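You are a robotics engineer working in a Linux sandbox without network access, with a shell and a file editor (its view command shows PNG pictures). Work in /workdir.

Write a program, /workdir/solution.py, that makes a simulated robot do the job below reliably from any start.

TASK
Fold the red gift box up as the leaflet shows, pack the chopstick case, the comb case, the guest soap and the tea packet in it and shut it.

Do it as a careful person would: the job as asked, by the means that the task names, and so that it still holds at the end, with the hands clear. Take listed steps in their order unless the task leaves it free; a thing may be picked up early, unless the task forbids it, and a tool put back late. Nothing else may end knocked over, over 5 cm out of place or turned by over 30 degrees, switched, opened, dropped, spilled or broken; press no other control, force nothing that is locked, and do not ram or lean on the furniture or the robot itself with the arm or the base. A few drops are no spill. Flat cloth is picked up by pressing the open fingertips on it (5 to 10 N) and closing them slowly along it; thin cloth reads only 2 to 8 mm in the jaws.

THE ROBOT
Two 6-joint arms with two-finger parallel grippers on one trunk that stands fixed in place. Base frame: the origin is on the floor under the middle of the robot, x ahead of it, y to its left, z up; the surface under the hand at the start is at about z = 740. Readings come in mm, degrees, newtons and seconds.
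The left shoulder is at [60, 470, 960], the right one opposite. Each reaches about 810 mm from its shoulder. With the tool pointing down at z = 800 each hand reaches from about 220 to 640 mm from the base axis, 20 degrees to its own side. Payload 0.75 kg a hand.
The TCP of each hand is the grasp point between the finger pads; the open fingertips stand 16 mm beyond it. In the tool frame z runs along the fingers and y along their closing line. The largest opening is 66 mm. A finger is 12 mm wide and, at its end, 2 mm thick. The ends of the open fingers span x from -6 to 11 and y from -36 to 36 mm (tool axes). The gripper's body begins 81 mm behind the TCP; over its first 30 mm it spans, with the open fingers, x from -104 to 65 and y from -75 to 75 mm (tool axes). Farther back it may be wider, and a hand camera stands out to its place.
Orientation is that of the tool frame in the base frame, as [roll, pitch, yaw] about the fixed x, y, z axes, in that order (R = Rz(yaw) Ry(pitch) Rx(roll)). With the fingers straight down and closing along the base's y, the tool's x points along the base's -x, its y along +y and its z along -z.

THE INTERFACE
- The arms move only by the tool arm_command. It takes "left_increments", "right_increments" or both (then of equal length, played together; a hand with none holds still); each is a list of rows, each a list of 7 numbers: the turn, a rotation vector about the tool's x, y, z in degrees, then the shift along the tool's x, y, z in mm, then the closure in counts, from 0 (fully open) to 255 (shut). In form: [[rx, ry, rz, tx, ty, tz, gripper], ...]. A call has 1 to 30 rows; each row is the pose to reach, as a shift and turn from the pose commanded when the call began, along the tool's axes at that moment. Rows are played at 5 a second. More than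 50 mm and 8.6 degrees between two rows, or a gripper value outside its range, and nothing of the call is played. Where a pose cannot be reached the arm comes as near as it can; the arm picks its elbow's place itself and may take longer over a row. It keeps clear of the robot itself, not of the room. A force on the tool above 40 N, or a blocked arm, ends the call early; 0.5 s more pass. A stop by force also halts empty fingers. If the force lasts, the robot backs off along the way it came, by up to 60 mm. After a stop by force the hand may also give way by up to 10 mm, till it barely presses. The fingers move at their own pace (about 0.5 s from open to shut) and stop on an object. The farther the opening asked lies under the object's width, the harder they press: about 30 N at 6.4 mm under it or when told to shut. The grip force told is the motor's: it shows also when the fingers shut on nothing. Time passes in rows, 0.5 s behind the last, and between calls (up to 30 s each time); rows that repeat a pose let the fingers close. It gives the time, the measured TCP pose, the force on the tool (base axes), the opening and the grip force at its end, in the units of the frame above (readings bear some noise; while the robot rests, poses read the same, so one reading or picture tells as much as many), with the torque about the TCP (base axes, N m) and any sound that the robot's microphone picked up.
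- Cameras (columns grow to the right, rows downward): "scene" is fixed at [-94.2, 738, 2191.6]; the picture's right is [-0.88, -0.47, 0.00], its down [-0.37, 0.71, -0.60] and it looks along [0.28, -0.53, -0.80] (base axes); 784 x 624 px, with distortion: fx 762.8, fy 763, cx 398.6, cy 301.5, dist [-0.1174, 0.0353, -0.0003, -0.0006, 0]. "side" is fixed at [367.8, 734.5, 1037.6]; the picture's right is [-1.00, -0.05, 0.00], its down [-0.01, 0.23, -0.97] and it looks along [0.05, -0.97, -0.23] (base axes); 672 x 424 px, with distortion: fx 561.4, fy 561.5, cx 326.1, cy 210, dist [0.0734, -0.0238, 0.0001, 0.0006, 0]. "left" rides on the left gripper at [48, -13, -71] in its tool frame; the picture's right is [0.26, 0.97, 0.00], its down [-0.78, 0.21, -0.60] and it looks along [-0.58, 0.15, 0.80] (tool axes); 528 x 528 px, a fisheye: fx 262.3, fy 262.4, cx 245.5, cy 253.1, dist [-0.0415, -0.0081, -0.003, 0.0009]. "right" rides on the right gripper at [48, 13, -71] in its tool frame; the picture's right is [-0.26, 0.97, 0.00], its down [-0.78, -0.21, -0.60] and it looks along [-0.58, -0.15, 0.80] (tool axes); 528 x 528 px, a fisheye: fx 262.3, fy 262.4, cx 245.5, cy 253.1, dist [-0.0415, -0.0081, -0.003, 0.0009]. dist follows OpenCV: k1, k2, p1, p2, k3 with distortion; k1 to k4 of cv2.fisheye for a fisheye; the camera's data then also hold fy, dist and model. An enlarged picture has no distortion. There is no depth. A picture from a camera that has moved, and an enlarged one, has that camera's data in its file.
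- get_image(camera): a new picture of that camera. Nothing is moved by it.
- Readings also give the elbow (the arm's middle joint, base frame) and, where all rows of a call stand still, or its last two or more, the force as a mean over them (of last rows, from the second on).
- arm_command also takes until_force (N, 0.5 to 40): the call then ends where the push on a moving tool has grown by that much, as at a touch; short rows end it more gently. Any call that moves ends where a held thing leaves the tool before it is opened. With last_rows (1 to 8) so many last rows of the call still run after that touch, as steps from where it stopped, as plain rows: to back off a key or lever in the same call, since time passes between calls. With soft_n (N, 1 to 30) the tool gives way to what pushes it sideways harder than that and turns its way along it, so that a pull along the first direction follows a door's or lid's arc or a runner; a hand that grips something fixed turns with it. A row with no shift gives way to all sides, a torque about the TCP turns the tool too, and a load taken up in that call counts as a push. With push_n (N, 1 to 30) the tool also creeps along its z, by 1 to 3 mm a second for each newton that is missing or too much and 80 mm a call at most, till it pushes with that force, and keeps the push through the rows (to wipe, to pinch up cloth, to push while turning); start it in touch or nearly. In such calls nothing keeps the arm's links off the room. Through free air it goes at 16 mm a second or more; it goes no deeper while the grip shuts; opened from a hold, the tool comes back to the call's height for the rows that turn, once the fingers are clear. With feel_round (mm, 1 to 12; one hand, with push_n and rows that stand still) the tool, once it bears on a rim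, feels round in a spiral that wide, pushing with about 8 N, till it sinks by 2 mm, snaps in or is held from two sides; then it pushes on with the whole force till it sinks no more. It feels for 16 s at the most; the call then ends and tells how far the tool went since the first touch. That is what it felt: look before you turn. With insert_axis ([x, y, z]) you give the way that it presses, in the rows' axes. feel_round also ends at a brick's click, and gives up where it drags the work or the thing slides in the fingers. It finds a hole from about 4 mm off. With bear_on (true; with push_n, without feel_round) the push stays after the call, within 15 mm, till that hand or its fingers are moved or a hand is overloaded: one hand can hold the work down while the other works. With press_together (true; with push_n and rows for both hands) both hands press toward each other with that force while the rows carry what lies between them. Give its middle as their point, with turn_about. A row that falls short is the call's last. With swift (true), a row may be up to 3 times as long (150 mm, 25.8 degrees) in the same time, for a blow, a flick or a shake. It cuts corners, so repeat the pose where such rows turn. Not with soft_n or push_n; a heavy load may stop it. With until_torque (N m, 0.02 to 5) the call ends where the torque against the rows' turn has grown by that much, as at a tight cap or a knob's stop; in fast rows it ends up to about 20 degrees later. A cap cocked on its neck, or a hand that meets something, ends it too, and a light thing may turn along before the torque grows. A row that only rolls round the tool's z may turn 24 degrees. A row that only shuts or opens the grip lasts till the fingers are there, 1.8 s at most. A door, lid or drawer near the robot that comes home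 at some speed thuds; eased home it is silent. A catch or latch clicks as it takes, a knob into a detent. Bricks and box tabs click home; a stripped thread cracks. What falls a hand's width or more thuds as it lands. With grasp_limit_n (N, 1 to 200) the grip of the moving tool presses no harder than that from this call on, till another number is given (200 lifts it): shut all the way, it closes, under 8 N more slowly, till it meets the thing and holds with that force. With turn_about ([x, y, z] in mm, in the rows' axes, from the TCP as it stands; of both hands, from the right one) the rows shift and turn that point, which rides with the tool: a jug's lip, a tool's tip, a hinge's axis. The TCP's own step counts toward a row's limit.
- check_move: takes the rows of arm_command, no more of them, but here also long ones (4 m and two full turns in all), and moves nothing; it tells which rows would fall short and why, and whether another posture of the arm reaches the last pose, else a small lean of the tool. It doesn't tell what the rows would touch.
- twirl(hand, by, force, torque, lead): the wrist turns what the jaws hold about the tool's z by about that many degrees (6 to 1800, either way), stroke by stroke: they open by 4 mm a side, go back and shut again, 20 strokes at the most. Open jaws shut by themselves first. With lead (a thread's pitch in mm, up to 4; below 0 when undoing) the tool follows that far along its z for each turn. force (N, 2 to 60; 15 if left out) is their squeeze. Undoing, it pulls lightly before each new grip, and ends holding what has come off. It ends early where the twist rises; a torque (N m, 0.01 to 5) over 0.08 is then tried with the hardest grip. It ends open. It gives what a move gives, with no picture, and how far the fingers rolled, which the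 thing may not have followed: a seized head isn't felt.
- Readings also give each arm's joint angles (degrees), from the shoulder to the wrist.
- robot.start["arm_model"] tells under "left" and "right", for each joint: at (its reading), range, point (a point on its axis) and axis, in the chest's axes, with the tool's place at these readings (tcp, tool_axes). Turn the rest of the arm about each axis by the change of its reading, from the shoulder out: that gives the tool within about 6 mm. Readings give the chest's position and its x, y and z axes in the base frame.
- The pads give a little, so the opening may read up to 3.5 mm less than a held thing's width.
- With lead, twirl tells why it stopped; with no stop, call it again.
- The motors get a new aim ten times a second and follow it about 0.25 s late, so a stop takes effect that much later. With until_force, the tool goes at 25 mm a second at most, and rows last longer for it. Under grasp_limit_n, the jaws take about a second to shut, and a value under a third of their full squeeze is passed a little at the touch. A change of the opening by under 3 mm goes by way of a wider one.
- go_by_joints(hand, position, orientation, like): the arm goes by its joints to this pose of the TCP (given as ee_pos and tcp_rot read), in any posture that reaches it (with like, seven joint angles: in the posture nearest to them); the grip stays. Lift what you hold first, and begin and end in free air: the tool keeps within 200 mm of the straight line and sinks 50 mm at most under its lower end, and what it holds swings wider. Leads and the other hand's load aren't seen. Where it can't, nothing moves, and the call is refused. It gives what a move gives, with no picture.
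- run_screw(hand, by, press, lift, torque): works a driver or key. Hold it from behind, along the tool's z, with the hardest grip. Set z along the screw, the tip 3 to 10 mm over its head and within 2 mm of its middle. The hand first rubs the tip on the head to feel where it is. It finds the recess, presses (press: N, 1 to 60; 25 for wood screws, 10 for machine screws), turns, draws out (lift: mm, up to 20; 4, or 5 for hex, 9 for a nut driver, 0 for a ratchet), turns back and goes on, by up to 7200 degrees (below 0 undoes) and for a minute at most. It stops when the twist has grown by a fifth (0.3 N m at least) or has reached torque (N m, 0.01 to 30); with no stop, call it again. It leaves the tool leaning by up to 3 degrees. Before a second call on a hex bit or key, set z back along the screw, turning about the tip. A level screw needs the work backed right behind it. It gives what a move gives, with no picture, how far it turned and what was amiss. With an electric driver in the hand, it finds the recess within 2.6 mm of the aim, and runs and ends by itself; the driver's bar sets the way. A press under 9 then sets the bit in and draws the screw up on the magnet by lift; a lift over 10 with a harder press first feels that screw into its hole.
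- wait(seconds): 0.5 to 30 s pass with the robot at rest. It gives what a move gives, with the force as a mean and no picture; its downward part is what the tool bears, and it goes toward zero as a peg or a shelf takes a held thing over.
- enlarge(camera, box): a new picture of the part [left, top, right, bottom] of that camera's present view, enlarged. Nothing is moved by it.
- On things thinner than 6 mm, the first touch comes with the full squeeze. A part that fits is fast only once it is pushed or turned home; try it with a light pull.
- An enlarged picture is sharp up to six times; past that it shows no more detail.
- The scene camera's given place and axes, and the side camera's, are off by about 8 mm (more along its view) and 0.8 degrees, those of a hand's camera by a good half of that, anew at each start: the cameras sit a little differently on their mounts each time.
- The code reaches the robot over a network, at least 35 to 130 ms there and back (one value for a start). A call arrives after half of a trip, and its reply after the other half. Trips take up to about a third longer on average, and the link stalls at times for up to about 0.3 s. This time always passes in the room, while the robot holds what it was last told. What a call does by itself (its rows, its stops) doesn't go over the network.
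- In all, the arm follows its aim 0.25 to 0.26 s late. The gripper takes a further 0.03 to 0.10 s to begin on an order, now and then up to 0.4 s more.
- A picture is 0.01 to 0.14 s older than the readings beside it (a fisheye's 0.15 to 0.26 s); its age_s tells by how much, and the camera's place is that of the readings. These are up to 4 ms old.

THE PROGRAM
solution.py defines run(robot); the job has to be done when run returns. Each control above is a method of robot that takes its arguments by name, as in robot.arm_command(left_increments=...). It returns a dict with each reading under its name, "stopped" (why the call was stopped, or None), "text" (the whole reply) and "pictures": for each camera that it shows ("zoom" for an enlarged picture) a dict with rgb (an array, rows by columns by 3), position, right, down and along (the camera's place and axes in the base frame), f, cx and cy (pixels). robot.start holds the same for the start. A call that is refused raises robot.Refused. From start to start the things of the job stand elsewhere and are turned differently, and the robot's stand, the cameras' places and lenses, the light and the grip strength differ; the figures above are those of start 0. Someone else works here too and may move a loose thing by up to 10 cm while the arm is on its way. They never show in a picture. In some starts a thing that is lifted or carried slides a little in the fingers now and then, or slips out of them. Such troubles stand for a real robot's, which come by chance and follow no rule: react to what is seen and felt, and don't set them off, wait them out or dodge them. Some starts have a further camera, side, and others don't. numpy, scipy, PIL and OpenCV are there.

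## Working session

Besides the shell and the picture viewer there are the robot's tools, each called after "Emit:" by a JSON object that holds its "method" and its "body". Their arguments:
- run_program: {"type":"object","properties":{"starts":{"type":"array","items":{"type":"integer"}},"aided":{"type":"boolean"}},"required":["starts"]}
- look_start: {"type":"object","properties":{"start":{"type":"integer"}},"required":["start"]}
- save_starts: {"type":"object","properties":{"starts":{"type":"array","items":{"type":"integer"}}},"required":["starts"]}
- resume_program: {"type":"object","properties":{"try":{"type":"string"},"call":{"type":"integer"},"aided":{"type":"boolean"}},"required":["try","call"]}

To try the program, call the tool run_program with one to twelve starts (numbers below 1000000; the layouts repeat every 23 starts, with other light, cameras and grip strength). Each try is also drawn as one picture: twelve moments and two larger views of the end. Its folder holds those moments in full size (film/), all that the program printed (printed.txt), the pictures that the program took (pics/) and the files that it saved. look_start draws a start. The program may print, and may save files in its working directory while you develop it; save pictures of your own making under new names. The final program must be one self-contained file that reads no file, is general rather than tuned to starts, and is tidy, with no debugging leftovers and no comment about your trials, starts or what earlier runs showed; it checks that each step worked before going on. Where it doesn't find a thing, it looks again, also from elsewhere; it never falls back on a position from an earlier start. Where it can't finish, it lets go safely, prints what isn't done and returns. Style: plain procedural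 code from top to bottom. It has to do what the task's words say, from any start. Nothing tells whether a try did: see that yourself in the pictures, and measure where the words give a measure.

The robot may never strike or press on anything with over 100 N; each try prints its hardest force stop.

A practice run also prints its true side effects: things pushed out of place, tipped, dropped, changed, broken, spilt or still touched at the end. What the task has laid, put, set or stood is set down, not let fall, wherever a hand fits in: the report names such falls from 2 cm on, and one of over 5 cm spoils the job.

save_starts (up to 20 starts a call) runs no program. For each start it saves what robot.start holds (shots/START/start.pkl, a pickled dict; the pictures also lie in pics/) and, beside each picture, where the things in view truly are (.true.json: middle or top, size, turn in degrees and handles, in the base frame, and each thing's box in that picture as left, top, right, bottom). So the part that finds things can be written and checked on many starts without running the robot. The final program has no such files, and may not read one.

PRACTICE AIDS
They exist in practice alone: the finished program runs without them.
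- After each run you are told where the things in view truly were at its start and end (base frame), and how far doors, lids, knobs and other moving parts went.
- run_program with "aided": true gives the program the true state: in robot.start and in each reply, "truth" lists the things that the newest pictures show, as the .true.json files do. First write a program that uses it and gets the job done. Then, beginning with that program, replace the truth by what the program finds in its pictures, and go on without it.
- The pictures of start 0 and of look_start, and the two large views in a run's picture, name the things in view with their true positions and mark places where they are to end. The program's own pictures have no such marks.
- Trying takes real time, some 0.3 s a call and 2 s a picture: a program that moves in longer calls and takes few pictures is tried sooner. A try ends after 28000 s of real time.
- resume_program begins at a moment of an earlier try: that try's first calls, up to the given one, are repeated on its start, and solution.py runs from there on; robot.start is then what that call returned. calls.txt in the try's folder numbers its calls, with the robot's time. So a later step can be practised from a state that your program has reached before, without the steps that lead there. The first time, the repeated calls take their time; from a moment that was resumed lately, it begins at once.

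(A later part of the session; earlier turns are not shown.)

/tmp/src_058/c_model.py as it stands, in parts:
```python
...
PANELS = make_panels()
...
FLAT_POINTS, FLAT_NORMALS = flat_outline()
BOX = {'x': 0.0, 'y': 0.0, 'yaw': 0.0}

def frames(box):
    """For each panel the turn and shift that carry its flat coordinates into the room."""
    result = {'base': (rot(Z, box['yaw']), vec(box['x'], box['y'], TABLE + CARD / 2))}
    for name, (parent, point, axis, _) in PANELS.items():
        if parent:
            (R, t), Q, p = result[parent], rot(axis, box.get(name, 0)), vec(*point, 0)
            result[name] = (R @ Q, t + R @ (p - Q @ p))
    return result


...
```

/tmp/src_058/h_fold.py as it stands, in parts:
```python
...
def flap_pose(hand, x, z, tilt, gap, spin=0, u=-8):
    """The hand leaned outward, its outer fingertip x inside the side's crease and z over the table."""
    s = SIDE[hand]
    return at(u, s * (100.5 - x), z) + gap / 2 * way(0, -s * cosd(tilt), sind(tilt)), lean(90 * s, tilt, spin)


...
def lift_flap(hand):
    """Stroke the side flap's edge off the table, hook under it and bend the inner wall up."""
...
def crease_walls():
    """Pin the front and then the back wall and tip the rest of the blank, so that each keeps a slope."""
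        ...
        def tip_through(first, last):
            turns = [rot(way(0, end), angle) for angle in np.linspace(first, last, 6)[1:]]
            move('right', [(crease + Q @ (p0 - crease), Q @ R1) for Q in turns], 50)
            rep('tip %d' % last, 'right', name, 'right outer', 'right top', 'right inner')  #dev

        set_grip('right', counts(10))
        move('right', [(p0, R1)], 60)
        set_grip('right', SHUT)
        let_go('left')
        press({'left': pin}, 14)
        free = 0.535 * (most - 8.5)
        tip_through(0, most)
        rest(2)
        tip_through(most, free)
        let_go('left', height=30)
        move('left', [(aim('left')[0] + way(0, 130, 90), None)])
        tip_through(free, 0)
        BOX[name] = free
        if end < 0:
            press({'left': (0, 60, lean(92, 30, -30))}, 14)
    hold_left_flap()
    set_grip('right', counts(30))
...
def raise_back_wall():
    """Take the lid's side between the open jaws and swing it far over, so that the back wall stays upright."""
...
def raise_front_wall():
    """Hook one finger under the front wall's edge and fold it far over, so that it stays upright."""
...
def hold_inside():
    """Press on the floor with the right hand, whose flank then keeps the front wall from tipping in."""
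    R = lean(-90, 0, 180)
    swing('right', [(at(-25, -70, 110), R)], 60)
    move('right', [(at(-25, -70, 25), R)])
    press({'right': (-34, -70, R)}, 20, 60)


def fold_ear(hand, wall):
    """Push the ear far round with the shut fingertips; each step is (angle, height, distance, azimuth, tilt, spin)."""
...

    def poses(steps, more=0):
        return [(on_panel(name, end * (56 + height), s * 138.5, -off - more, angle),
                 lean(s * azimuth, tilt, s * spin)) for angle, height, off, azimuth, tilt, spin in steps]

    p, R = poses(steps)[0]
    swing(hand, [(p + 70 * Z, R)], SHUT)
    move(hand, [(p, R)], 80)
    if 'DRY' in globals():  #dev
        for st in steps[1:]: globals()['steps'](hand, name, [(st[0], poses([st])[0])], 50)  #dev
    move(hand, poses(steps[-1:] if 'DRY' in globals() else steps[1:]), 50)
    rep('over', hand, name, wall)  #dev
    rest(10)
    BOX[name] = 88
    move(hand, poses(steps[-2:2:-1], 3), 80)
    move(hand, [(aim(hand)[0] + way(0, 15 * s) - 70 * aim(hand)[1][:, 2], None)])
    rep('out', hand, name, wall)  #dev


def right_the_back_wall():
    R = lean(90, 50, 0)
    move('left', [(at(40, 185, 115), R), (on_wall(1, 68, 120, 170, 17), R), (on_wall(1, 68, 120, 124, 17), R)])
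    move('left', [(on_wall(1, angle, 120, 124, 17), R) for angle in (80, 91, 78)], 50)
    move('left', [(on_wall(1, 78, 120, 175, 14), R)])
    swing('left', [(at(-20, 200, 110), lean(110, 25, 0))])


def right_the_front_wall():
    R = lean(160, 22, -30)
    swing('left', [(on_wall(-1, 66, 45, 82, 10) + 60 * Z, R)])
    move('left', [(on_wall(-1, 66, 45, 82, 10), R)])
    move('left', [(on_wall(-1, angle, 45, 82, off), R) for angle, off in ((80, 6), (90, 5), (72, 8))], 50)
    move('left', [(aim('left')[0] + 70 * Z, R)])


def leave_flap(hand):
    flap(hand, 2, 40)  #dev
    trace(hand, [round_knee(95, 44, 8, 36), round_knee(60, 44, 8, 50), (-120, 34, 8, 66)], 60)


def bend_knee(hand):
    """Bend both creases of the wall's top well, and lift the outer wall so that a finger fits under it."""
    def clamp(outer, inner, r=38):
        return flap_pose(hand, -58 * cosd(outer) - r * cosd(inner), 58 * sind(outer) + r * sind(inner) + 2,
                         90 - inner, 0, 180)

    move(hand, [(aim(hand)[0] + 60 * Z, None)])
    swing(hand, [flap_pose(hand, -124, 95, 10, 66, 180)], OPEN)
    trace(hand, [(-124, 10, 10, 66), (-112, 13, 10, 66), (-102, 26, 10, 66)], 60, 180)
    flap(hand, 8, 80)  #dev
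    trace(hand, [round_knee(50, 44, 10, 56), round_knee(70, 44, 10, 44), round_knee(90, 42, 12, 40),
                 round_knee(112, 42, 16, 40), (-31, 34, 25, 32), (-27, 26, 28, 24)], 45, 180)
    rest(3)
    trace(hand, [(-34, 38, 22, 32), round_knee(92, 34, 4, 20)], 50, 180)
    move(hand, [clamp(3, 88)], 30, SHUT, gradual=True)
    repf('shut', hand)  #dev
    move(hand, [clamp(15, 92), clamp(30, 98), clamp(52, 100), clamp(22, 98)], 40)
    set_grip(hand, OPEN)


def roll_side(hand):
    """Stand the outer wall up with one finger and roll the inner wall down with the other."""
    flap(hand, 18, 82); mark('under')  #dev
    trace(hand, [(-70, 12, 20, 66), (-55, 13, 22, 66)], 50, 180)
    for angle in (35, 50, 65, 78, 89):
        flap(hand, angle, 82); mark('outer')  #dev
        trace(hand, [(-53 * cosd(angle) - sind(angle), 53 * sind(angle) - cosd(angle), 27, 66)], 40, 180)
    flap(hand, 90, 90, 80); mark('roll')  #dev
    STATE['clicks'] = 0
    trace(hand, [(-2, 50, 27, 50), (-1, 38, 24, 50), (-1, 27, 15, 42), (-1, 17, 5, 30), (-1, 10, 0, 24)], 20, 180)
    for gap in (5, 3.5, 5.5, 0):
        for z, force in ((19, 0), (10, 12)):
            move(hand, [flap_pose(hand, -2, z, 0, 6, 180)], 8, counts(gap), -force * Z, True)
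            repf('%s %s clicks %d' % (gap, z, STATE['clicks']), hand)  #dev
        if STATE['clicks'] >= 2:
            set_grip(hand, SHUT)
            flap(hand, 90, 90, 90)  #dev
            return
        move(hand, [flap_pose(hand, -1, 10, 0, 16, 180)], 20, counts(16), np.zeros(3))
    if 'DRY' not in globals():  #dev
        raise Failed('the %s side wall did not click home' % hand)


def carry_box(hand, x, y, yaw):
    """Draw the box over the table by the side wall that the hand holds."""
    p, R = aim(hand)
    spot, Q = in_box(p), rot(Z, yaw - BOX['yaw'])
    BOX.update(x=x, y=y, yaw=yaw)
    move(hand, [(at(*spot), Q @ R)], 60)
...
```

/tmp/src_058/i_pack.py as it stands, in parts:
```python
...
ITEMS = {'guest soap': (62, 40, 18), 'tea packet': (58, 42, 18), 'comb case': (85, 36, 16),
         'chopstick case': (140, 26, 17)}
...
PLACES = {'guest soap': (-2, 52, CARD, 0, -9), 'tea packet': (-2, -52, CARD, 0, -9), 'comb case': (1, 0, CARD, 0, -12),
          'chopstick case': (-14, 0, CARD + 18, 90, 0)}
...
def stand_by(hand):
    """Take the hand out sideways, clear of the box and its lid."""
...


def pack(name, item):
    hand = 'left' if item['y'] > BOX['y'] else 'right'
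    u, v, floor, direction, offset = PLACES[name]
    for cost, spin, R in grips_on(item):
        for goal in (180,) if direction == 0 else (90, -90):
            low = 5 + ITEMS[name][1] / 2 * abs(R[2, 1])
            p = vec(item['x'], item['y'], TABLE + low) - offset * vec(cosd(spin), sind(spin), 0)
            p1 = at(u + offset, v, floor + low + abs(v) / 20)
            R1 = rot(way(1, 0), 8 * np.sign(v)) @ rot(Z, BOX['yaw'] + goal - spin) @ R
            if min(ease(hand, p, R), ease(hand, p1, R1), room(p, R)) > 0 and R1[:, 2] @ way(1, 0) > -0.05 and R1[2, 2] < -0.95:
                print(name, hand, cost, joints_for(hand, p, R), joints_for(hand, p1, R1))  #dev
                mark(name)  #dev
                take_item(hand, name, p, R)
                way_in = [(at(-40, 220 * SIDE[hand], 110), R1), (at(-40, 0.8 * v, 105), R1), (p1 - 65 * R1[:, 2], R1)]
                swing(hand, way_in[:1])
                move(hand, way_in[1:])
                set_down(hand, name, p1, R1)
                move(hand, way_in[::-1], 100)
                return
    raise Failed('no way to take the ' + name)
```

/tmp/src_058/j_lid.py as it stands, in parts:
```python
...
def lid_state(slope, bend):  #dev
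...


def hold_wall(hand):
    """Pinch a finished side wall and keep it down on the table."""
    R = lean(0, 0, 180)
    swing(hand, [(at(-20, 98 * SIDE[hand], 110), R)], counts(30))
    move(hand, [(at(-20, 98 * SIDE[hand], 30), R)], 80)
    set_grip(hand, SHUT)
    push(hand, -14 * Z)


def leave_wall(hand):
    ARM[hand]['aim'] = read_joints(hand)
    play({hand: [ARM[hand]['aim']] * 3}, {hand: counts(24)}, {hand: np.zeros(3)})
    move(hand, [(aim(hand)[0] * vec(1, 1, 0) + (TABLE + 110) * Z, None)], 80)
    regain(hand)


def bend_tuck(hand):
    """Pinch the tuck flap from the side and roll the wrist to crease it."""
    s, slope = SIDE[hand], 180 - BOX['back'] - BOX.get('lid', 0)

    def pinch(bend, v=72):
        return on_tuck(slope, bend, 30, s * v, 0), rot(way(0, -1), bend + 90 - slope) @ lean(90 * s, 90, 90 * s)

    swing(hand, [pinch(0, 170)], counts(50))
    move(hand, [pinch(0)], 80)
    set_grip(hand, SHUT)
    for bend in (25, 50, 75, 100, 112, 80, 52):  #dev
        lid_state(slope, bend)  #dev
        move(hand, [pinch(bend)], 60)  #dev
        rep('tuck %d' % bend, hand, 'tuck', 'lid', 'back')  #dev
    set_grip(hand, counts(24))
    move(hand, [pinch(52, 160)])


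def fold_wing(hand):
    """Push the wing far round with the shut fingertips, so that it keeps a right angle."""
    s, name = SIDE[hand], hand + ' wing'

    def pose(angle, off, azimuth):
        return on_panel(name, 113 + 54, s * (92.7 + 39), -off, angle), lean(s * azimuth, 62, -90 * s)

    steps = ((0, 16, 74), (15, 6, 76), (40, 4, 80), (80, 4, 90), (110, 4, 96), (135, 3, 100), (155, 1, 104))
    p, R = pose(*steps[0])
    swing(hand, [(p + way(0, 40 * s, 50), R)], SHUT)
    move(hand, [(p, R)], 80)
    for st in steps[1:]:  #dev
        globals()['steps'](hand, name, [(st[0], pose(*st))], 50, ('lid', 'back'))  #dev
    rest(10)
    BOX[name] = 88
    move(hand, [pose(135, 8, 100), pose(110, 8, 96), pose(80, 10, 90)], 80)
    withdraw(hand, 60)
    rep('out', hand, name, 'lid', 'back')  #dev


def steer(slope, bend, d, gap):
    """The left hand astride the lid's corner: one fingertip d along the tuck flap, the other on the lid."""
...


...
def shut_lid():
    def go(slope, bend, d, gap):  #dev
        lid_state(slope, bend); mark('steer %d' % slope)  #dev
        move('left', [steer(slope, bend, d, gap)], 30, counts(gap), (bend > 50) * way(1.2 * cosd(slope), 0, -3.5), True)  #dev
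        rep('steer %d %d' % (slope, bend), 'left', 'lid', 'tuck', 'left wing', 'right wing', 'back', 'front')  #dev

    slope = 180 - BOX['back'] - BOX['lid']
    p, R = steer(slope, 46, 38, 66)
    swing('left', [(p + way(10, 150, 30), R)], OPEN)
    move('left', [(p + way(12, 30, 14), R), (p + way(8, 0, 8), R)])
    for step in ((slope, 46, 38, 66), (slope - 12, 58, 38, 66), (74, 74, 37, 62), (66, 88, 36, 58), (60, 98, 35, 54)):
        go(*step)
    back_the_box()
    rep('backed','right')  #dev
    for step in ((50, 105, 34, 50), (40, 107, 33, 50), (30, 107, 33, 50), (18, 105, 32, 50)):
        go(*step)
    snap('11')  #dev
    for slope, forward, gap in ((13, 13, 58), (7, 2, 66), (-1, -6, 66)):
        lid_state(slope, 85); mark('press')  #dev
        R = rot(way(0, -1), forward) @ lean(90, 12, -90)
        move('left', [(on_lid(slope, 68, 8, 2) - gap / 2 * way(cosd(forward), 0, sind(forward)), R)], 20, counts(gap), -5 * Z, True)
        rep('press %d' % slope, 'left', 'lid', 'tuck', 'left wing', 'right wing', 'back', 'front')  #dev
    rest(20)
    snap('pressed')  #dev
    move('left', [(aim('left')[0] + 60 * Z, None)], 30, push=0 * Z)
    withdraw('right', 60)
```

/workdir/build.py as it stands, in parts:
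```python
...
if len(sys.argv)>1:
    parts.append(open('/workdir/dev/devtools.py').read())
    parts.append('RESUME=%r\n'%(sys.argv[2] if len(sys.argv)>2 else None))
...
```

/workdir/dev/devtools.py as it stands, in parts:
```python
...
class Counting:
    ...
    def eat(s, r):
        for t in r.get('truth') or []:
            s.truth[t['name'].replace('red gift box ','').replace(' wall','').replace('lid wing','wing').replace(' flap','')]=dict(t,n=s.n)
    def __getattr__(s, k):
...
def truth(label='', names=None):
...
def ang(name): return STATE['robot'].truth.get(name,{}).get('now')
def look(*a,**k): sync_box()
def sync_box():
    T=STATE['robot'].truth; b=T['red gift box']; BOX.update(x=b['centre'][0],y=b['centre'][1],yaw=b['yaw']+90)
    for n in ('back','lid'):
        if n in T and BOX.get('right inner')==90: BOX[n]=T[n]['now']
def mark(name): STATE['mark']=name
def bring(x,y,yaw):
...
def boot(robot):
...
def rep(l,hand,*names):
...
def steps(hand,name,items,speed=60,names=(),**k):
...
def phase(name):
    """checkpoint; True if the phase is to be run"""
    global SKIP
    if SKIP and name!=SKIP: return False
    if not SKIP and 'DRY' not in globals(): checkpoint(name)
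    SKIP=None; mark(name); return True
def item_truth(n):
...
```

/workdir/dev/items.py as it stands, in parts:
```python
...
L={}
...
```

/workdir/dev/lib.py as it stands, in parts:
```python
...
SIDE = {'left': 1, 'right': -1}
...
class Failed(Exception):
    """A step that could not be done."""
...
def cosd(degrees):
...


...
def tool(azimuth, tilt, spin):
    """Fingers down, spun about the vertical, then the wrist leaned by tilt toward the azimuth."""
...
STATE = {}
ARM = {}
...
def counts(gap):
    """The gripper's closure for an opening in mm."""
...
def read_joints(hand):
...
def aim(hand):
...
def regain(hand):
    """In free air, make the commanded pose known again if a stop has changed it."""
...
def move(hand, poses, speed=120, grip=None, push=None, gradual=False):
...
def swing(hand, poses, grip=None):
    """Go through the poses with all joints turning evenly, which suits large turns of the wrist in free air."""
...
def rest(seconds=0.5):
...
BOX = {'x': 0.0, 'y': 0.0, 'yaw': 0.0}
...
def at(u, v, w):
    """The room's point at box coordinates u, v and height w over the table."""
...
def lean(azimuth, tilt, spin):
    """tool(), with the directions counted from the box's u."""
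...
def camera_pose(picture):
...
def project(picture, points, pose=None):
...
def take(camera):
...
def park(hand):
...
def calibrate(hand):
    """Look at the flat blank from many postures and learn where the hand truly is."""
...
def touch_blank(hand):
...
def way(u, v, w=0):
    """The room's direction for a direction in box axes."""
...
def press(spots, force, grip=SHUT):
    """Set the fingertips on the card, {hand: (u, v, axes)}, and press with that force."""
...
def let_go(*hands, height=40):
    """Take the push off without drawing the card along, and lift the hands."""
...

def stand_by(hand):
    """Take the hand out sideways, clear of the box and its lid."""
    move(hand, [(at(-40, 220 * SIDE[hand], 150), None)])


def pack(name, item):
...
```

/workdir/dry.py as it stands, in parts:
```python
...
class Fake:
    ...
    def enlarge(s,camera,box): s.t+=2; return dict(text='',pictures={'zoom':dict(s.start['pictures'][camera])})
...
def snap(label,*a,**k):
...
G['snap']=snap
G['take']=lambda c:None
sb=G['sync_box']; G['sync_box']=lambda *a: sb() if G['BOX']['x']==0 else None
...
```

View /workdir/pics/keep.png

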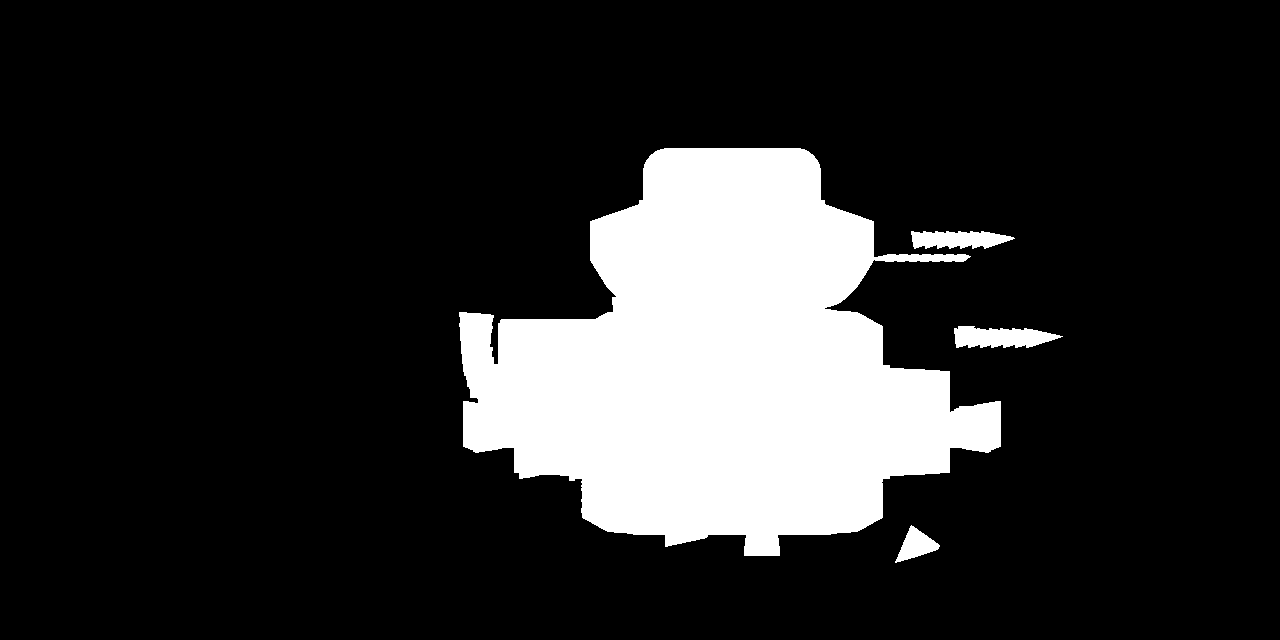

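```bash
cd /workdir; python3 - <<'E'
import re
def sub(path, old, new, count=1):
    s=open(path).read(); assert old in s,(path,old); open(path,'w').write(s.replace(old,new,count))
# real steps out of dev lines
sub('src/h_fold.py',"""    if 'DRY' in globals():  #dev
        for st in steps[1:]: globals()['steps'](hand, name, [(st[0], poses([st])[0])], 50)  #dev
    move(hand, poses(steps[-1:] if 'DRY' in globals() else steps[1:]), 50)
""","""    blend(name, 150)  #dev
    move(hand, poses(steps[1:]), 50)
    blend()  #dev
""")
sub('src/h_fold.py',"""    if 'DRY' not in globals():  #dev
        raise Failed('the %s side wall did not click home' % hand)
""","""    raise Failed('the %s side wall did not click home' % hand)
""")
sub('src/h_fold.py',"""        if STATE['clicks'] >= 2:""","""        dry_clicks()  #dev
        if STATE['clicks'] >= 2:""")
sub('src/j_lid.py',"""    for bend in (25, 50, 75, 100, 112, 80, 52):  #dev
        lid_state(slope, bend)  #dev
        move(hand, [pinch(bend)], 60)  #dev
        rep('tuck %d' % bend, hand, 'tuck', 'lid', 'back')  #dev
""","""    blend('tuck', 112)  #dev
    move(hand, [pinch(bend) for bend in (25, 50, 75, 100, 112)], 60)
    rep('tuck over', hand, 'tuck', 'lid', 'back')  #dev
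    blend('tuck', 52)  #dev
    move(hand, [pinch(80), pinch(52)], 60)
    blend()  #dev
    BOX['tuck'] = 52
""")
sub('src/j_lid.py',"""    for st in steps[1:]:  #dev
        globals()['steps'](hand, name, [(st[0], pose(*st))], 50, ('lid', 'back'))  #dev
""","""    blend(name, 155)  #dev
    move(hand, [pose(*step) for step in steps[1:]], 50)
    blend()  #dev
    rep('over', hand, name, 'lid', 'back')  #dev
""")
sub('src/j_lid.py',"""    def go(slope, bend, d, gap):  #dev
        lid_state(slope, bend); mark('steer %d' % slope)  #dev
        move('left', [steer(slope, bend, d, gap)], 30, counts(gap), (bend > 50) * way(1.2 * cosd(slope), 0, -3.5), True)  #dev
        rep('steer %d %d' % (slope, bend), 'left', 'lid', 'tuck', 'left wing', 'right wing', 'back', 'front')  #dev
""","""    def go(slope, bend, d, gap):
        lid_state(slope, bend); mark('steer %d' % slope)  #dev
        force = (bend > 50) * way(1.2 * cosd(slope), 0, -3.5)
        move('left', [steer(slope, bend, d, gap)], 30, counts(gap), force, True)
        rep('steer %d %d' % (slope, bend), 'left', 'lid', 'tuck', 'left wing', 'right wing', 'back', 'front')  #dev
""")
sub('src/j_lid.py',"snap('11')  #dev","dump('entered')  #dev")
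sub('src/j_lid.py',"snap('pressed')  #dev","dump('pressed')  #dev")
sub('src/h_fold.py',"""        tip_through(0, most)
""","""        tip_through(0, most)
        dump('tipped', 'left')  #dev
""")
E
cat > src/m_main.py <<'E'


# ---------------------------------------------------------------- the job

def vantage(hand):
    """Take the hand to where its camera sees the whole box."""
    s = SIDE[hand]
    swing(hand, [(at(-60, 190 * s, 130), lean(120 * s, 15, -60 * s))])
    rest()


def take_bearings():
    for hand in SIDE:
        print(hand, calibrate(hand))
        park(hand)
    dump('flat')  #dev
    for hand in SIDE:
        print(hand, touch_blank(hand))
        park(hand)


def place_blank():
    bring(378, -92, 0)


def crease():
    vantage('right')
    press({'left': (0, 10, tool(90, 35, 10))}, 18)
    look('right')
    lift_flap('right')
    dump('lifted', 'right')  #dev
    crease_walls()


def raise_back():
    vantage('right')
    look('right', 'front', 'back', 'lid')
    raise_back_wall()


def raise_front():
    vantage('right')
    look('right', 'front', 'back', 'lid')
    raise_front_wall()


def fold_left_ears():
    vantage('right')
    look('right', 'front', 'back', 'lid')
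    hold_inside()
    let_go('left', height=70)
    vantage('left')
    look('left', 'front', 'back', 'lid')
    fold_ear('left', 'back')
    right_the_back_wall()
    vantage('left')
    look('left', 'front', 'back', 'lid')
    fold_ear('left', 'front')
    right_the_front_wall()


def bend_left_flap():
    vantage('left')
    look('left', 'front', 'back', 'lid')
    lift_flap('left')
    dump('lifted', 'left')  #dev
    leave_flap('left')
    move('left', [(aim('left')[0] + 60 * Z, None)])
    vantage('left')
    look('left', 'front', 'back', 'lid')
    bend_knee('left')


def roll_left():
    dump('knee', 'left')  #dev
    roll_side('left')


def fold_right_ears():
    let_go('right', height=70)
    move('right', [(at(-30, -150, 130), None)])
    regain('right')
    carry_box('left', 420, 40, 0)
    vantage('right')
    look('right', 'front', 'back', 'lid')
    fold_ear('right', 'back')
    vantage('right')
    look('right', 'front', 'back', 'lid')
    fold_ear('right', 'front')


def bend_right_flap():
    vantage('right')
    look('right', 'front', 'back', 'lid')
    bend_knee('right')


def roll_right():
    dump('knee', 'right')  #dev
    roll_side('right')


def bring_near():
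    leave_wall('left')
    vantage('left')
    look('left', 'back', 'lid')
    carry_box('right', 345, -45, 0)
    leave_wall('right')
    vantage('right')
    look('right', 'back', 'lid')


def pack_all():
    for name in ITEMS:
        dump('items')  #dev
        try:  #dev
            pack(name, item_truth(name))
        except Stopped: raise  #dev
        except Failed as e: print('FAILED', e); continue  #dev
        hand = STATE['packer']
        vantage(hand)
        look(hand, 'back', 'lid')


def fold_tuck():
    hold_wall('right')
    vantage('left')
    look('left', 'back', 'lid')
    bend_tuck('left')


def fold_wings():
    vantage('left')
    look('left', 'back', 'lid')
    fold_wing('left')
    vantage('left')
    look('left', 'back', 'lid')
    hold_wall('left')
    leave_wall('right')
    vantage('right')
    look('right', 'back', 'lid')
    fold_wing('right')


def close_box():
    leave_wall('left')
    vantage('left')
    vantage('right')
    look('left', 'back', 'lid')
    stand_by('right')
    shut_lid()
    vantage('left')
    vantage('right')
    rest(20)
    look('left', 'back', 'lid')


JOB = (take_bearings, place_blank, crease, raise_back, raise_front, fold_left_ears, bend_left_flap, roll_left,
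       fold_right_ears, bend_right_flap, roll_right, bring_near, pack_all, fold_tuck, fold_wings, close_box)
E
python3 - <<'E'
def sub(path, old, new, count=1):
    s=open(path).read(); assert old in s,(path,old); open(path,'w').write(s.replace(old,new,count))
sub('/workdir/src/i_pack.py',"""    u, v, floor, direction, offset = PLACES[name]
""","""    STATE['packer'] = hand
    u, v, floor, direction, offset = PLACES[name]
""")
sub('/workdir/src/h_fold.py',"""    move(hand, [(aim(hand)[0] + 60 * Z, None)])
    swing(hand, [flap_pose(hand, -124, 95""","""    swing(hand, [flap_pose(hand, -124, 95""")
s=open('/workdir/dev/devtools.py').read()
s=s.replace("def look(*a,**k): sync_box()\n","""def look(hand,*names):
    dump('look',hand); sync_box()
    if 'DRY' in globals(): return
    T=STATE['robot'].truth
    for n in names:
        if n in T and T[n]['n']>=STATE['robot'].n-4: BOX[n]=T[n]['now']
def blend(name=None,to=None):
    STATE['blend']=name and (name,BOX.get(name,0),to)
def dry_clicks():
    if 'DRY' in globals(): STATE['clicks']=2
def zoom_at(c,half=260):
    R=STATE['robot']; p=STATE['fixed']['scene']
    q=project(p,c); w=half*p['f']/np.linalg.norm(c-p['pose'][1]); H,W=p['shape']; hh=w*H/W
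    z=R.enlarge(camera='scene',box=[int(max(0,q[0]-w)),int(max(0,q[1]-hh)),int(min(W,q[0]+w)),int(min(H,q[1]+hh))])['pictures']['zoom']
    z['camera']='zoom'; z['pose']=camera_pose(z); return z
def dump(label,hand=None):
    if 'DRY' in globals(): return
    R=STATE['robot']; pics=[zoom_at(at(30,0,50),300)]
    if hand: pics.append(take(hand))
    else: pics+=[take('scene'),take('left'),take('right')]
    for p in pics: p['rgb']=cv2.imencode('.png',p['rgb'],[cv2.IMWRITE_PNG_COMPRESSION,1])[1]
    pickle.dump(dict(label=label,mark=STATE.get('phase'),pics=pics,BOX=dict(BOX),truth=R.truth,n=R.n,q={h:read_joints(h) for h in SIDE},ARM={h:{k:ARM[h][k] for k in ('offset','shift','mount','grip')} for h in SIDE}),open('dump_%04d.pkl'%R.n,'wb'))
    truth(label)
_print=print
def print(*a,**k):
    if 'DRY' in globals(): return
    with open('dev.txt','a') as f: _print(*a,file=f,**k)
""")
s=s.replace("""            s.truth[t['name']""","""            o=s.truth.get(t['name'])
            if o and 'centre' in t and t['name']!='red gift box' and 'now' not in t and np.linalg.norm(np.subtract(o['centre'],t['centre']))>4 and not STATE.get('carrying'): print('  MOVED',s.n,t['name'],o['centre'],o.get('yaw'),'->',t['centre'],t.get('yaw'))
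            s.truth[t['name']""")
s=s.replace("""    for n in ('back','lid'):
        if n in T and BOX.get('right inner')==90: BOX[n]=T[n]['now']
""","")
s=s.replace("SKIP=None; mark(name); return True","SKIP=None; mark(name); STATE['phase']=name; return True")
open('/workdir/dev/devtools.py','w').write(s)
E
cat > dev/y2.py <<'E'
def run(robot):
    import traceback
    boot(robot)
    try:
        for step in JOB:
            if phase(step.__name__): step()
        _print('DONE', round(STATE['reply']['clock']))
    except Exception as e:
        if 'DRY' in globals(): raise
        print(traceback.format_exc()); _print('FAILED in', STATE['phase'], STATE['robot'].n, repr(e)[:200])
        dump('failed')
E
sed -i "s/^G\['take'\]=lambda c:None/G['take']=lambda c:None/" dry.py
python3 build.py dev/y2.py && python3 dry.py 9
```

```text
Traceback (most recent call last):
  File "/workdir/dry.py", line 4, in <module>
    sys.path.insert(0,'/workdir/dev'); import geo,cv2
                                       ^^^^^^^^^^^^^^
  File "/workdir/dev/geo.py", line 4, in <module>
    import lib
  File "/workdir/dev/lib.py", line 1182
    hand = STATE['packer']
                          ^
IndentationError: unindent does not match any outer indentation level
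```

```bash
cd /workdir; python3 - <<'E'
def sub(path, old, new, count=1):
    s=open(path).read(); assert old in s,(path,old); open(path,'w').write(s.replace(old,new,count))
sub('src/m_main.py',"""        try:  #dev
            pack(name, item_truth(name))
        except Stopped: raise  #dev
        except Failed as e: print('FAILED', e); continue  #dev
""","""        pack(name, item_truth(name))
""")
open('dev/y2.py','a').write('''
_pack=pack
def pack(n,i):
    try: _pack(n,i)
    except Stopped: raise
    except Failed as e: _print('SKIPPED',e); STATE['carrying']=False
''')
E
python3 build.py dev/y2.py && python3 dry.py 9
```

```text
take_bearings 
place_blank 
crease 
crease front Lrail/plate:15  !! right PITCH 24 STEP 20  !! left PITCH 24
crease back   !! right SH 61 PITCH 20 STEP 28  !! left SH 61
raise_back Rrail/table:17
raise_front Rrail/plate:16
fold_left_ears 
left back ear Lwrist/board:-1 Lrail/table:16 Ldummy/board:16 Lrail/board:9  !! left PITCH 24
left front ear Lfish/plate:18
bend_left_flap 
under 
outer   !! right SPIN 164
roll Lrail/Rrail:8
fold_right_ears Lrail/Rrail:18
right back ear Rstrut/rightwing:2
right front ear   !! right PITCH 26
bend_right_flap   !! right SPIN 168
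bring_near Rrail/lid:-11 Rrail/rightwing:-6 Rwrist/lid:-18 Rwrist/tuck:-14 Rfish/lid:-25 Rfish/rightwing:-7
guest soap   !! left SH 63 ELBOW 25
tea packet 
comb case 
chopstick case Lfp/post1:11 Lrail/lid:5  !! left SH 60
fold_tuck Ldummy/post2:2
fold_wings Lfish/leftwing:3
close_box Lfish/leftwing:3Traceback (most recent call last):
  File "/workdir/dry.py", line 72, in <module>
    try: G['run'](f); print('dry ok, time',round(f.t))
         ~~~~~~~~^^^
  File "/workdir/solution.py", line 1394, in run
    if phase(step.__name__): step()
                             ~~~~^^
  File "/workdir/solution.py", line 1264, in close_box
    shut_lid()
    ~~~~~~~~^^
  File "/workdir/solution.py", line 1097, in shut_lid
    slope = 180 - BOX['back'] - BOX['lid']
                                ~~~^^^^^^^
KeyError: 'lid'
```

```bash
cd /workdir; python3 - <<'E'
def sub(path, old, new, count=1):
    s=open(path).read(); assert old in s,(path,old); open(path,'w').write(s.replace(old,new,count))
sub('src/c_model.py',"BOX = {'x': 0.0, 'y': 0.0, 'yaw': 0.0}","BOX = dict.fromkeys(['x', 'y', 'yaw', *PANELS], 0.0)")
sub('src/c_model.py',"box.get(name, 0)","box[name]")
sub('src/j_lid.py',"BOX.get('lid', 0)","BOX['lid']")
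sub('src/j_lid.py',"""    regain(hand)


def bend_tuck""","""    stand_by(hand)
    regain(hand)


def bend_tuck""")
sub('src/j_lid.py',"""    R = lean(0, 0, 180)
    swing(hand, [(at(-20, 98 * SIDE[hand], 110), R)], counts(30))
    move(hand, [(at(-20, 98 * SIDE[hand], 30), R)], 80)
""","""    R = lean(0, 0, 180)
    swing(hand, [(at(-40, 200 * SIDE[hand], 130), R)], counts(30))
    move(hand, [(at(-20, 98 * SIDE[hand], 90), R)])
    move(hand, [(at(-20, 98 * SIDE[hand], 30), R)], 80)
""")
sub('src/j_lid.py',"""    swing(hand, [pinch(0, 170)], counts(50))
""","""    swing(hand, [(at(-20, 200 * s, 220), lean(90 * s, 40, 30 * s)), pinch(0, 170)], counts(50))
""")
E
python3 build.py dev/y2.py && python3 dry.py 9 | tail -22; python3 - <<'E'
import sys; sys.path.insert(0,'/workdir/dev')
from items import L
import collections
for s in (0,1,2,5,9,13,16):
    print(s,[(n,t['centre'],t.get('size'),t.get('yaw')) for n,t in L[s].items() if not n.startswith('red') and n not in ('chopstick case','guest soap','comb case','tea packet')])
E
```

```text
fold_right_ears Lrail/Rrail:18
right back ear Rstrut/rightwing:2
right front ear   !! right PITCH 26
bend_right_flap   !! right SPIN 168
bring_near Rrail/lid:-11 Rrail/rightwing:-6 Rwrist/lid:-18 Rwrist/tuck:-14 Rfish/lid:-25 Rfish/rightwing:-7
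guest soap   !! left SH 63 ELBOW 25
tea packet 
comb case 
chopstick case Lfp/post1:11 Lrail/lid:5  !! left SH 60
fold_tuck Ldummy/post2:2
fold_wings Lfish/leftwing:3
close_box Lfish/leftwing:3 Lrail/board:20  !! left SH 66 ELBOW 36
steer 96   !! left SH 65 ELBOW 38
steer 84   !! left SH 62
steer 74 
steer 66 
steer 60 
steer 50 
steer 40 
steer 30 
steer 18 
press 
0 []
1 []
2 []
5 []
9 []
13 []
16 []
```

```bash
cd /workdir; python3 - <<'E'
def sub(path, old, new, count=1):
    s=open(path).read(); assert old in s,(path,old); open(path,'w').write(s.replace(old,new,count))
sub('src/j_lid.py',"""    swing(hand, [(at(-20, 200 * s, 220), lean(90 * s, 40, 30 * s)), pinch(0, 170)], counts(50))
    move(hand, [pinch(0)], 80)
""","""    p, R = pinch(0, 150)
    swing(hand, [(p + 50 * Z, R)], counts(50))
    move(hand, [pinch(0, 110), pinch(0)], 80)
""")
sub('src/j_lid.py',"""    move(hand, [pinch(52, 160)])
""","""    move(hand, [pinch(52, 115), (pinch(52, 170)[0] + 40 * Z, None)])
""")
sub('src/j_lid.py',"at(-20, 98 * SIDE[hand], 90)","at(-28, 98 * SIDE[hand], 90)")
sub('src/j_lid.py',"at(-20, 98 * SIDE[hand], 30)","at(-28, 98 * SIDE[hand], 30)")
E
python3 build.py dev/y2.py && python3 dry.py 9 | grep -E "tuck|wings|close|ok"
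```

```text
dry ok, time 834
bring_near Rrail/lid:-11 Rrail/rightwing:-6 Rwrist/lid:-18 Rwrist/tuck:-14 Rfish/lid:-25 Rfish/rightwing:-7
fold_tuck 
fold_wings Lfish/leftwing:3
close_box Lfish/leftwing:3 Lrail/board:20  !! left SH 66 ELBOW 36
```

Emit:
{"method": "run_program", "body": {"starts": [26,33,34,35,37,40,41,44,45,29,39,24], "aided": true}}

```text
start 26: the program ran to its end; ended at 358 s after 196 calls; force stops 0; side effects: gift box is still touched; picture: runs/059_start26/film.png
truly, at the start (base frame, mm): red gift box middle [354.0, -122.0, 741.0], turned -61.0 degrees; chopstick case middle [342.0, 250.0, 748.0], turned -51.0 degrees; red gift box inside top [357.0, -120.0, 742.0], turned -61.0 degrees; comb case middle [422.0, -419.0, 748.0], turned 14.0 degrees; guest soap middle [521.0, 156.0, 749.0], turned 93.0 degrees; tea packet middle [587.0, -398.0, 749.0], turned -158.0 degrees; red gift box left back ear middle [366.0, 26.0, 741.0], turned to 0.0 degrees (shut 90.0, open 0.0); red gift box right inner wall middle [447.0, -288.0, 741.0], turned to 0.0 degrees (shut 90.0, open 0.0); red gift box right wall top middle [432.0, -262.0, 741.0], turned to 0.0 degrees (shut 90.0, open 0.0); red gift box left wall top middle [275.0, 18.0, 741.0], turned to 0.0 degrees (shut 90.0, open 0.0); red gift box left outer wall middle [290.0, -9.0, 741.0], turned to 0.0 degrees (shut 90.0, open 0.0); red gift box left inner wall middle [260.0, 44.0, 741.0], turned to 0.0 degrees (shut 90.0, open 0.0); red gift box left lid wing middle [446.0, 60.0, 741.0], turned to 0.0 degrees (shut 90.0, open 0.0); red gift box right outer wall middle [417.0, -235.0, 741.0], turned to 0.0 degrees (shut 90.0, open 0.0); red gift box right front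 ear middle [342.0, -270.0, 741.0], turned to -0.0 degrees (shut 90.0, open 0.0); red gift box back wall middle [427.0, -80.0, 741.0], turned to -0.0 degrees (shut 90.0, open 0.0)
truly, at the end (base frame, mm): red gift box middle [384.0, -93.0, 741.0], turned -89.0 degrees; chopstick case middle [342.0, 250.0, 748.0], turned -51.0 degrees; red gift box inside top [388.0, -93.0, 742.0], turned -89.0 degrees; comb case middle [422.0, -419.0, 748.0], turned 14.0 degrees; guest soap middle [521.0, 156.0, 749.0], turned 93.0 degrees; tea packet middle [587.0, -398.0, 749.0], turned -158.0 degrees; red gift box left back ear middle [452.0, 30.0, 765.0], turned to -1.3 degrees (shut 90.0, open 0.0); red gift box right front ear middle [327.0, -217.0, 768.0], turned to -1.1 degrees (shut 90.0, open 0.0); red gift box left lid wing middle [492.0, 22.0, 841.0], turned to -1.0 degrees (shut 90.0, open 0.0); red gift box right outer wall middle [386.0, -223.0, 742.0], turned to 1.0 degrees (shut 90.0, open 0.0); red gift box front wall middle [326.0, -94.0, 769.0], turned to 84.6 degrees (shut 90.0, open 0.0); red gift box right wall top middle [386.0, -253.0, 743.0], turned to 33.7 degrees (shut 90.0, open 0.0); red gift box left wall top middle [383.0, 67.0, 741.0], turned to -0.7 degrees (shut 90.0, open 0.0); red gift box left outer wall middle [383.0, 36.0, 741.0], turned to 0.1 degrees (shut 90.0, open 0.0); red gift box left inner wall middle [382.0, 97.0, 741.0], turned to 0.7 degrees (shut 90.0, open 0.0); red gift box right inner wall middle [386.0, -275.0, 764.0], turned to 9.4 degrees (shut 90.0, open 0.0)
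truly, parts that move: red gift box left back ear turns from 90 (shut) to 0 (open) degrees: 0 at the start, -9.7 to 0.2 on the way, -1.3 at the end; red gift box right inner wall turns from 90 (shut) to 0 (open) degrees: 0 at the start, 0 to 23.7 on the way, 9.4 at the end; red gift box right wall top turns from 90 (shut) to 0 (open) degrees: 0 at the start, 0 to 63.4 on the way, 33.7 at the end; red gift box left wall top turns from 90 (shut) to 0 (open) degrees: 0 at the start, -0.8 to 0.5 on the way, -0.7 at the end; red gift box left outer wall turns from 90 (shut) to 0 (open) degrees: 0 at the start, -0.3 to 1.9 on the way, 0.1 at the end; red gift box left inner wall turns from 90 (shut) to 0 (open) degrees: 0 at the start, 0 to 1.2 on the way, 0.7 at the end; red gift box left lid wing turns from 90 (shut) to 0 (open) degrees: 0 at the start, -1 to 0.4 on the way, -1 at the end; red gift box right outer wall turns from 90 (shut) to 0 (open) degrees: 0 at the start, 0 to 14.5 on the way, 1 at the end
FAILED in fold_left_ears 192 Stopped('stopped in row 11 (left hand): the arm was blocked (hand on something outside); the commanded pose is now the measured one')

start 33: the program ran to its end; ended at 857 s after 483 calls; force stops 0; side effects: none; picture: runs/059_start33/film.png
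truly, at the start (base frame, mm): red gift box middle [369.0, -85.0, 741.0], turned -68.0 degrees; chopstick case middle [326.0, 253.0, 748.0], turned 1.0 degrees; red gift box inside top [372.0, -83.0, 742.0], turned -68.0 degrees; comb case middle [400.0, -446.0, 748.0], turned -134.0 degrees; guest soap middle [592.0, 150.0, 749.0], turned 95.0 degrees; tea packet middle [592.0, -260.0, 749.0], turned 35.0 degrees; red gift box right inner wall middle [441.0, -261.0, 741.0], turned to 0.0 degrees (shut 90.0, open 0.0); red gift box left wall top middle [308.0, 64.0, 741.0], turned to 0.0 degrees (shut 90.0, open 0.0); red gift box left inner wall middle [296.0, 92.0, 741.0], turned to 0.0 degrees (shut 90.0, open 0.0); red gift box left outer wall middle [319.0, 35.0, 741.0], turned to 0.0 degrees (shut 90.0, open 0.0); red gift box left back ear middle [398.0, 61.0, 741.0], turned to 0.0 degrees (shut 90.0, open 0.0); red gift box right wall top middle [430.0, -233.0, 741.0], turned to 0.0 degrees (shut 90.0, open 0.0); red gift box left front ear middle [245.0, -2.0, 741.0], turned to -0.0 degrees (shut 90.0, open 0.0); red gift box right outer wall middle [418.0, -204.0, 741.0], turned to 0.0 degrees (shut 90.0, open 0.0); red gift box left lid wing middle [482.0, 85.0, 741.0], turned to 0.0 degrees (shut 90.0, open 0.0); red gift box right front ear middle [339.0, -230.0, 741.0], turned to -0.0 degrees (shut 90.0, open 0.0)
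truly, at the end (base frame, mm): red gift box middle [341.0, -48.0, 741.0], turned -93.0 degrees; chopstick case middle [326.0, 253.0, 748.0], turned 1.0 degrees; red gift box inside top [345.0, -48.0, 742.0], turned -93.0 degrees; comb case middle [341.0, -46.0, 750.0], turned 178.0 degrees; guest soap middle [592.0, 150.0, 749.0], turned 95.0 degrees; tea packet middle [340.0, -100.0, 751.0], turned 178.0 degrees; red gift box left lid wing middle [384.0, 43.0, 855.0], turned to 89.0 degrees (shut 90.0, open 0.0); red gift box right lid wing middle [384.0, -161.0, 855.0], turned to 30.0 degrees (shut 90.0, open 0.0); red gift box right wall top middle [336.0, -146.0, 798.0], turned to 91.6 degrees (shut 90.0, open 0.0); red gift box tuck flap middle [385.0, -50.0, 927.0], turned to 42.5 degrees (shut 90.0, open 0.0); red gift box left wall top middle [346.0, 51.0, 798.0], turned to 92.1 degrees (shut 90.0, open 0.0); red gift box right front ear middle [302.0, -144.0, 770.0], turned to 89.5 degrees (shut 90.0, open 0.0); red gift box right outer wall middle [336.0, -148.0, 770.0], turned to 89.5 degrees (shut 90.0, open 0.0); red gift box right inner wall middle [336.0, -144.0, 770.0], turned to 88.6 degrees (shut 90.0, open 0.0); red gift box left back ear middle [379.0, 49.0, 769.0], turned to 89.5 degrees (shut 90.0, open 0.0); red gift box lid middle [401.0, -51.0, 853.0], turned to 1.5 degrees (shut 90.0, open 0.0)
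truly, parts that move: red gift box right inner wall turns from 90 (shut) to 0 (open) degrees: 0 at the start, 0 to 90.6 on the way, 88.6 at the end; red gift box left wall top turns from 90 (shut) to 0 (open) degrees: 0 at the start, -1.4 to 123.8 on the way, 92.1 at the end; red gift box left inner wall turns from 90 (shut) to 0 (open) degrees: 0 at the start, 0 to 105.1 on the way, 88.4 at the end; red gift box left outer wall turns from 90 (shut) to 0 (open) degrees: 0 at the start, -0.4 to 91 on the way, 89.5 at the end; red gift box left back ear turns from 90 (shut) to 0 (open) degrees: 0 at the start, -11.5 to 148.5 on the way, 89.5 at the end; red gift box right wall top turns from 90 (shut) to 0 (open) degrees: 0 at the start, 0 to 124.2 on the way, 91.6 at the end; red gift box left front ear turns from 90 (shut) to 0 (open) degrees: -0 at the start, -7.9 to 148.6 on the way, 89.5 at the end; red gift box right outer wall turns from 90 (shut) to 0 (open) degrees: 0 at the start, -0.1 to 90.1 on the way, 89.5 at the end
SKIPPED no way to take the guest soap
SKIPPED no way to take the chopstick case
FAILED in close_box 479 Failed('the left hand cannot reach [413. -44. 915.]')

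start 34: the program ran to its end; ended at 363 s after 192 calls; force stops 1, the hardest at 40 N; side effects: gift box is still touched; gift box front is still touched; picture: runs/059_start34/film.png
truly, at the start (base frame, mm): red gift box middle [340.0, -68.0, 741.0], turned -114.0 degrees; chopstick case middle [393.0, 214.0, 748.0], turned -62.0 degrees; red gift box inside top [344.0, -70.0, 742.0], turned -114.0 degrees; comb case middle [331.0, -492.0, 748.0], turned -78.0 degrees; guest soap middle [554.0, 142.0, 749.0], turned 100.0 degrees; tea packet middle [572.0, -325.0, 749.0], turned 171.0 degrees; red gift box left front ear middle [314.0, 78.0, 741.0], turned to -0.0 degrees (shut 90.0, open 0.0); red gift box left outer wall middle [393.0, 50.0, 741.0], turned to 0.0 degrees (shut 90.0, open 0.0); red gift box left wall top middle [405.0, 79.0, 741.0], turned to 0.0 degrees (shut 90.0, open 0.0); red gift box left inner wall middle [417.0, 106.0, 741.0], turned to 0.0 degrees (shut 90.0, open 0.0); red gift box right back ear middle [366.0, -214.0, 741.0], turned to 0.0 degrees (shut 90.0, open 0.0); red gift box front wall middle [263.0, -34.0, 741.0], turned to 0.0 degrees (shut 90.0, open 0.0); red gift box right lid wing middle [449.0, -241.0, 741.0], turned to 0.0 degrees (shut 90.0, open 0.0); red gift box left back ear middle [466.0, 11.0, 741.0], turned to 0.0 degrees (shut 90.0, open 0.0); red gift box right inner wall middle [263.0, -242.0, 741.0], turned to 0.0 degrees (shut 90.0, open 0.0); red gift box right wall top middle [276.0, -215.0, 741.0], turned to 0.0 degrees (shut 90.0, open 0.0)
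truly, at the end (base frame, mm): red gift box middle [378.0, -94.0, 741.0], turned -93.0 degrees; chopstick case middle [393.0, 214.0, 748.0], turned -62.0 degrees; red gift box inside top [382.0, -94.0, 742.0], turned -93.0 degrees; comb case middle [331.0, -492.0, 748.0], turned -78.0 degrees; guest soap middle [554.0, 142.0, 749.0], turned 100.0 degrees; tea packet middle [572.0, -325.0, 749.0], turned 171.0 degrees; red gift box left lid wing middle [495.0, 13.0, 841.0], turned to -1.3 degrees (shut 90.0, open 0.0); red gift box right front ear middle [313.0, -214.0, 768.0], turned to -1.3 degrees (shut 90.0, open 0.0); red gift box right outer wall middle [371.0, -223.0, 742.0], turned to 1.9 degrees (shut 90.0, open 0.0); red gift box front wall middle [320.0, -91.0, 769.0], turned to 85.0 degrees (shut 90.0, open 0.0); red gift box right wall top middle [369.0, -254.0, 744.0], turned to 32.5 degrees (shut 90.0, open 0.0); red gift box left back ear middle [454.0, 25.0, 765.0], turned to -0.9 degrees (shut 90.0, open 0.0); red gift box right inner wall middle [368.0, -276.0, 765.0], turned to 9.3 degrees (shut 90.0, open 0.0); red gift box right back ear middle [440.0, -221.0, 764.0], turned to -1.0 degrees (shut 90.0, open 0.0); red gift box back wall middle [448.0, -98.0, 766.0], turned to 61.7 degrees (shut 90.0, open 0.0); red gift box left wall top middle [387.0, 66.0, 741.0], turned to -0.8 degrees (shut 90.0, open 0.0)
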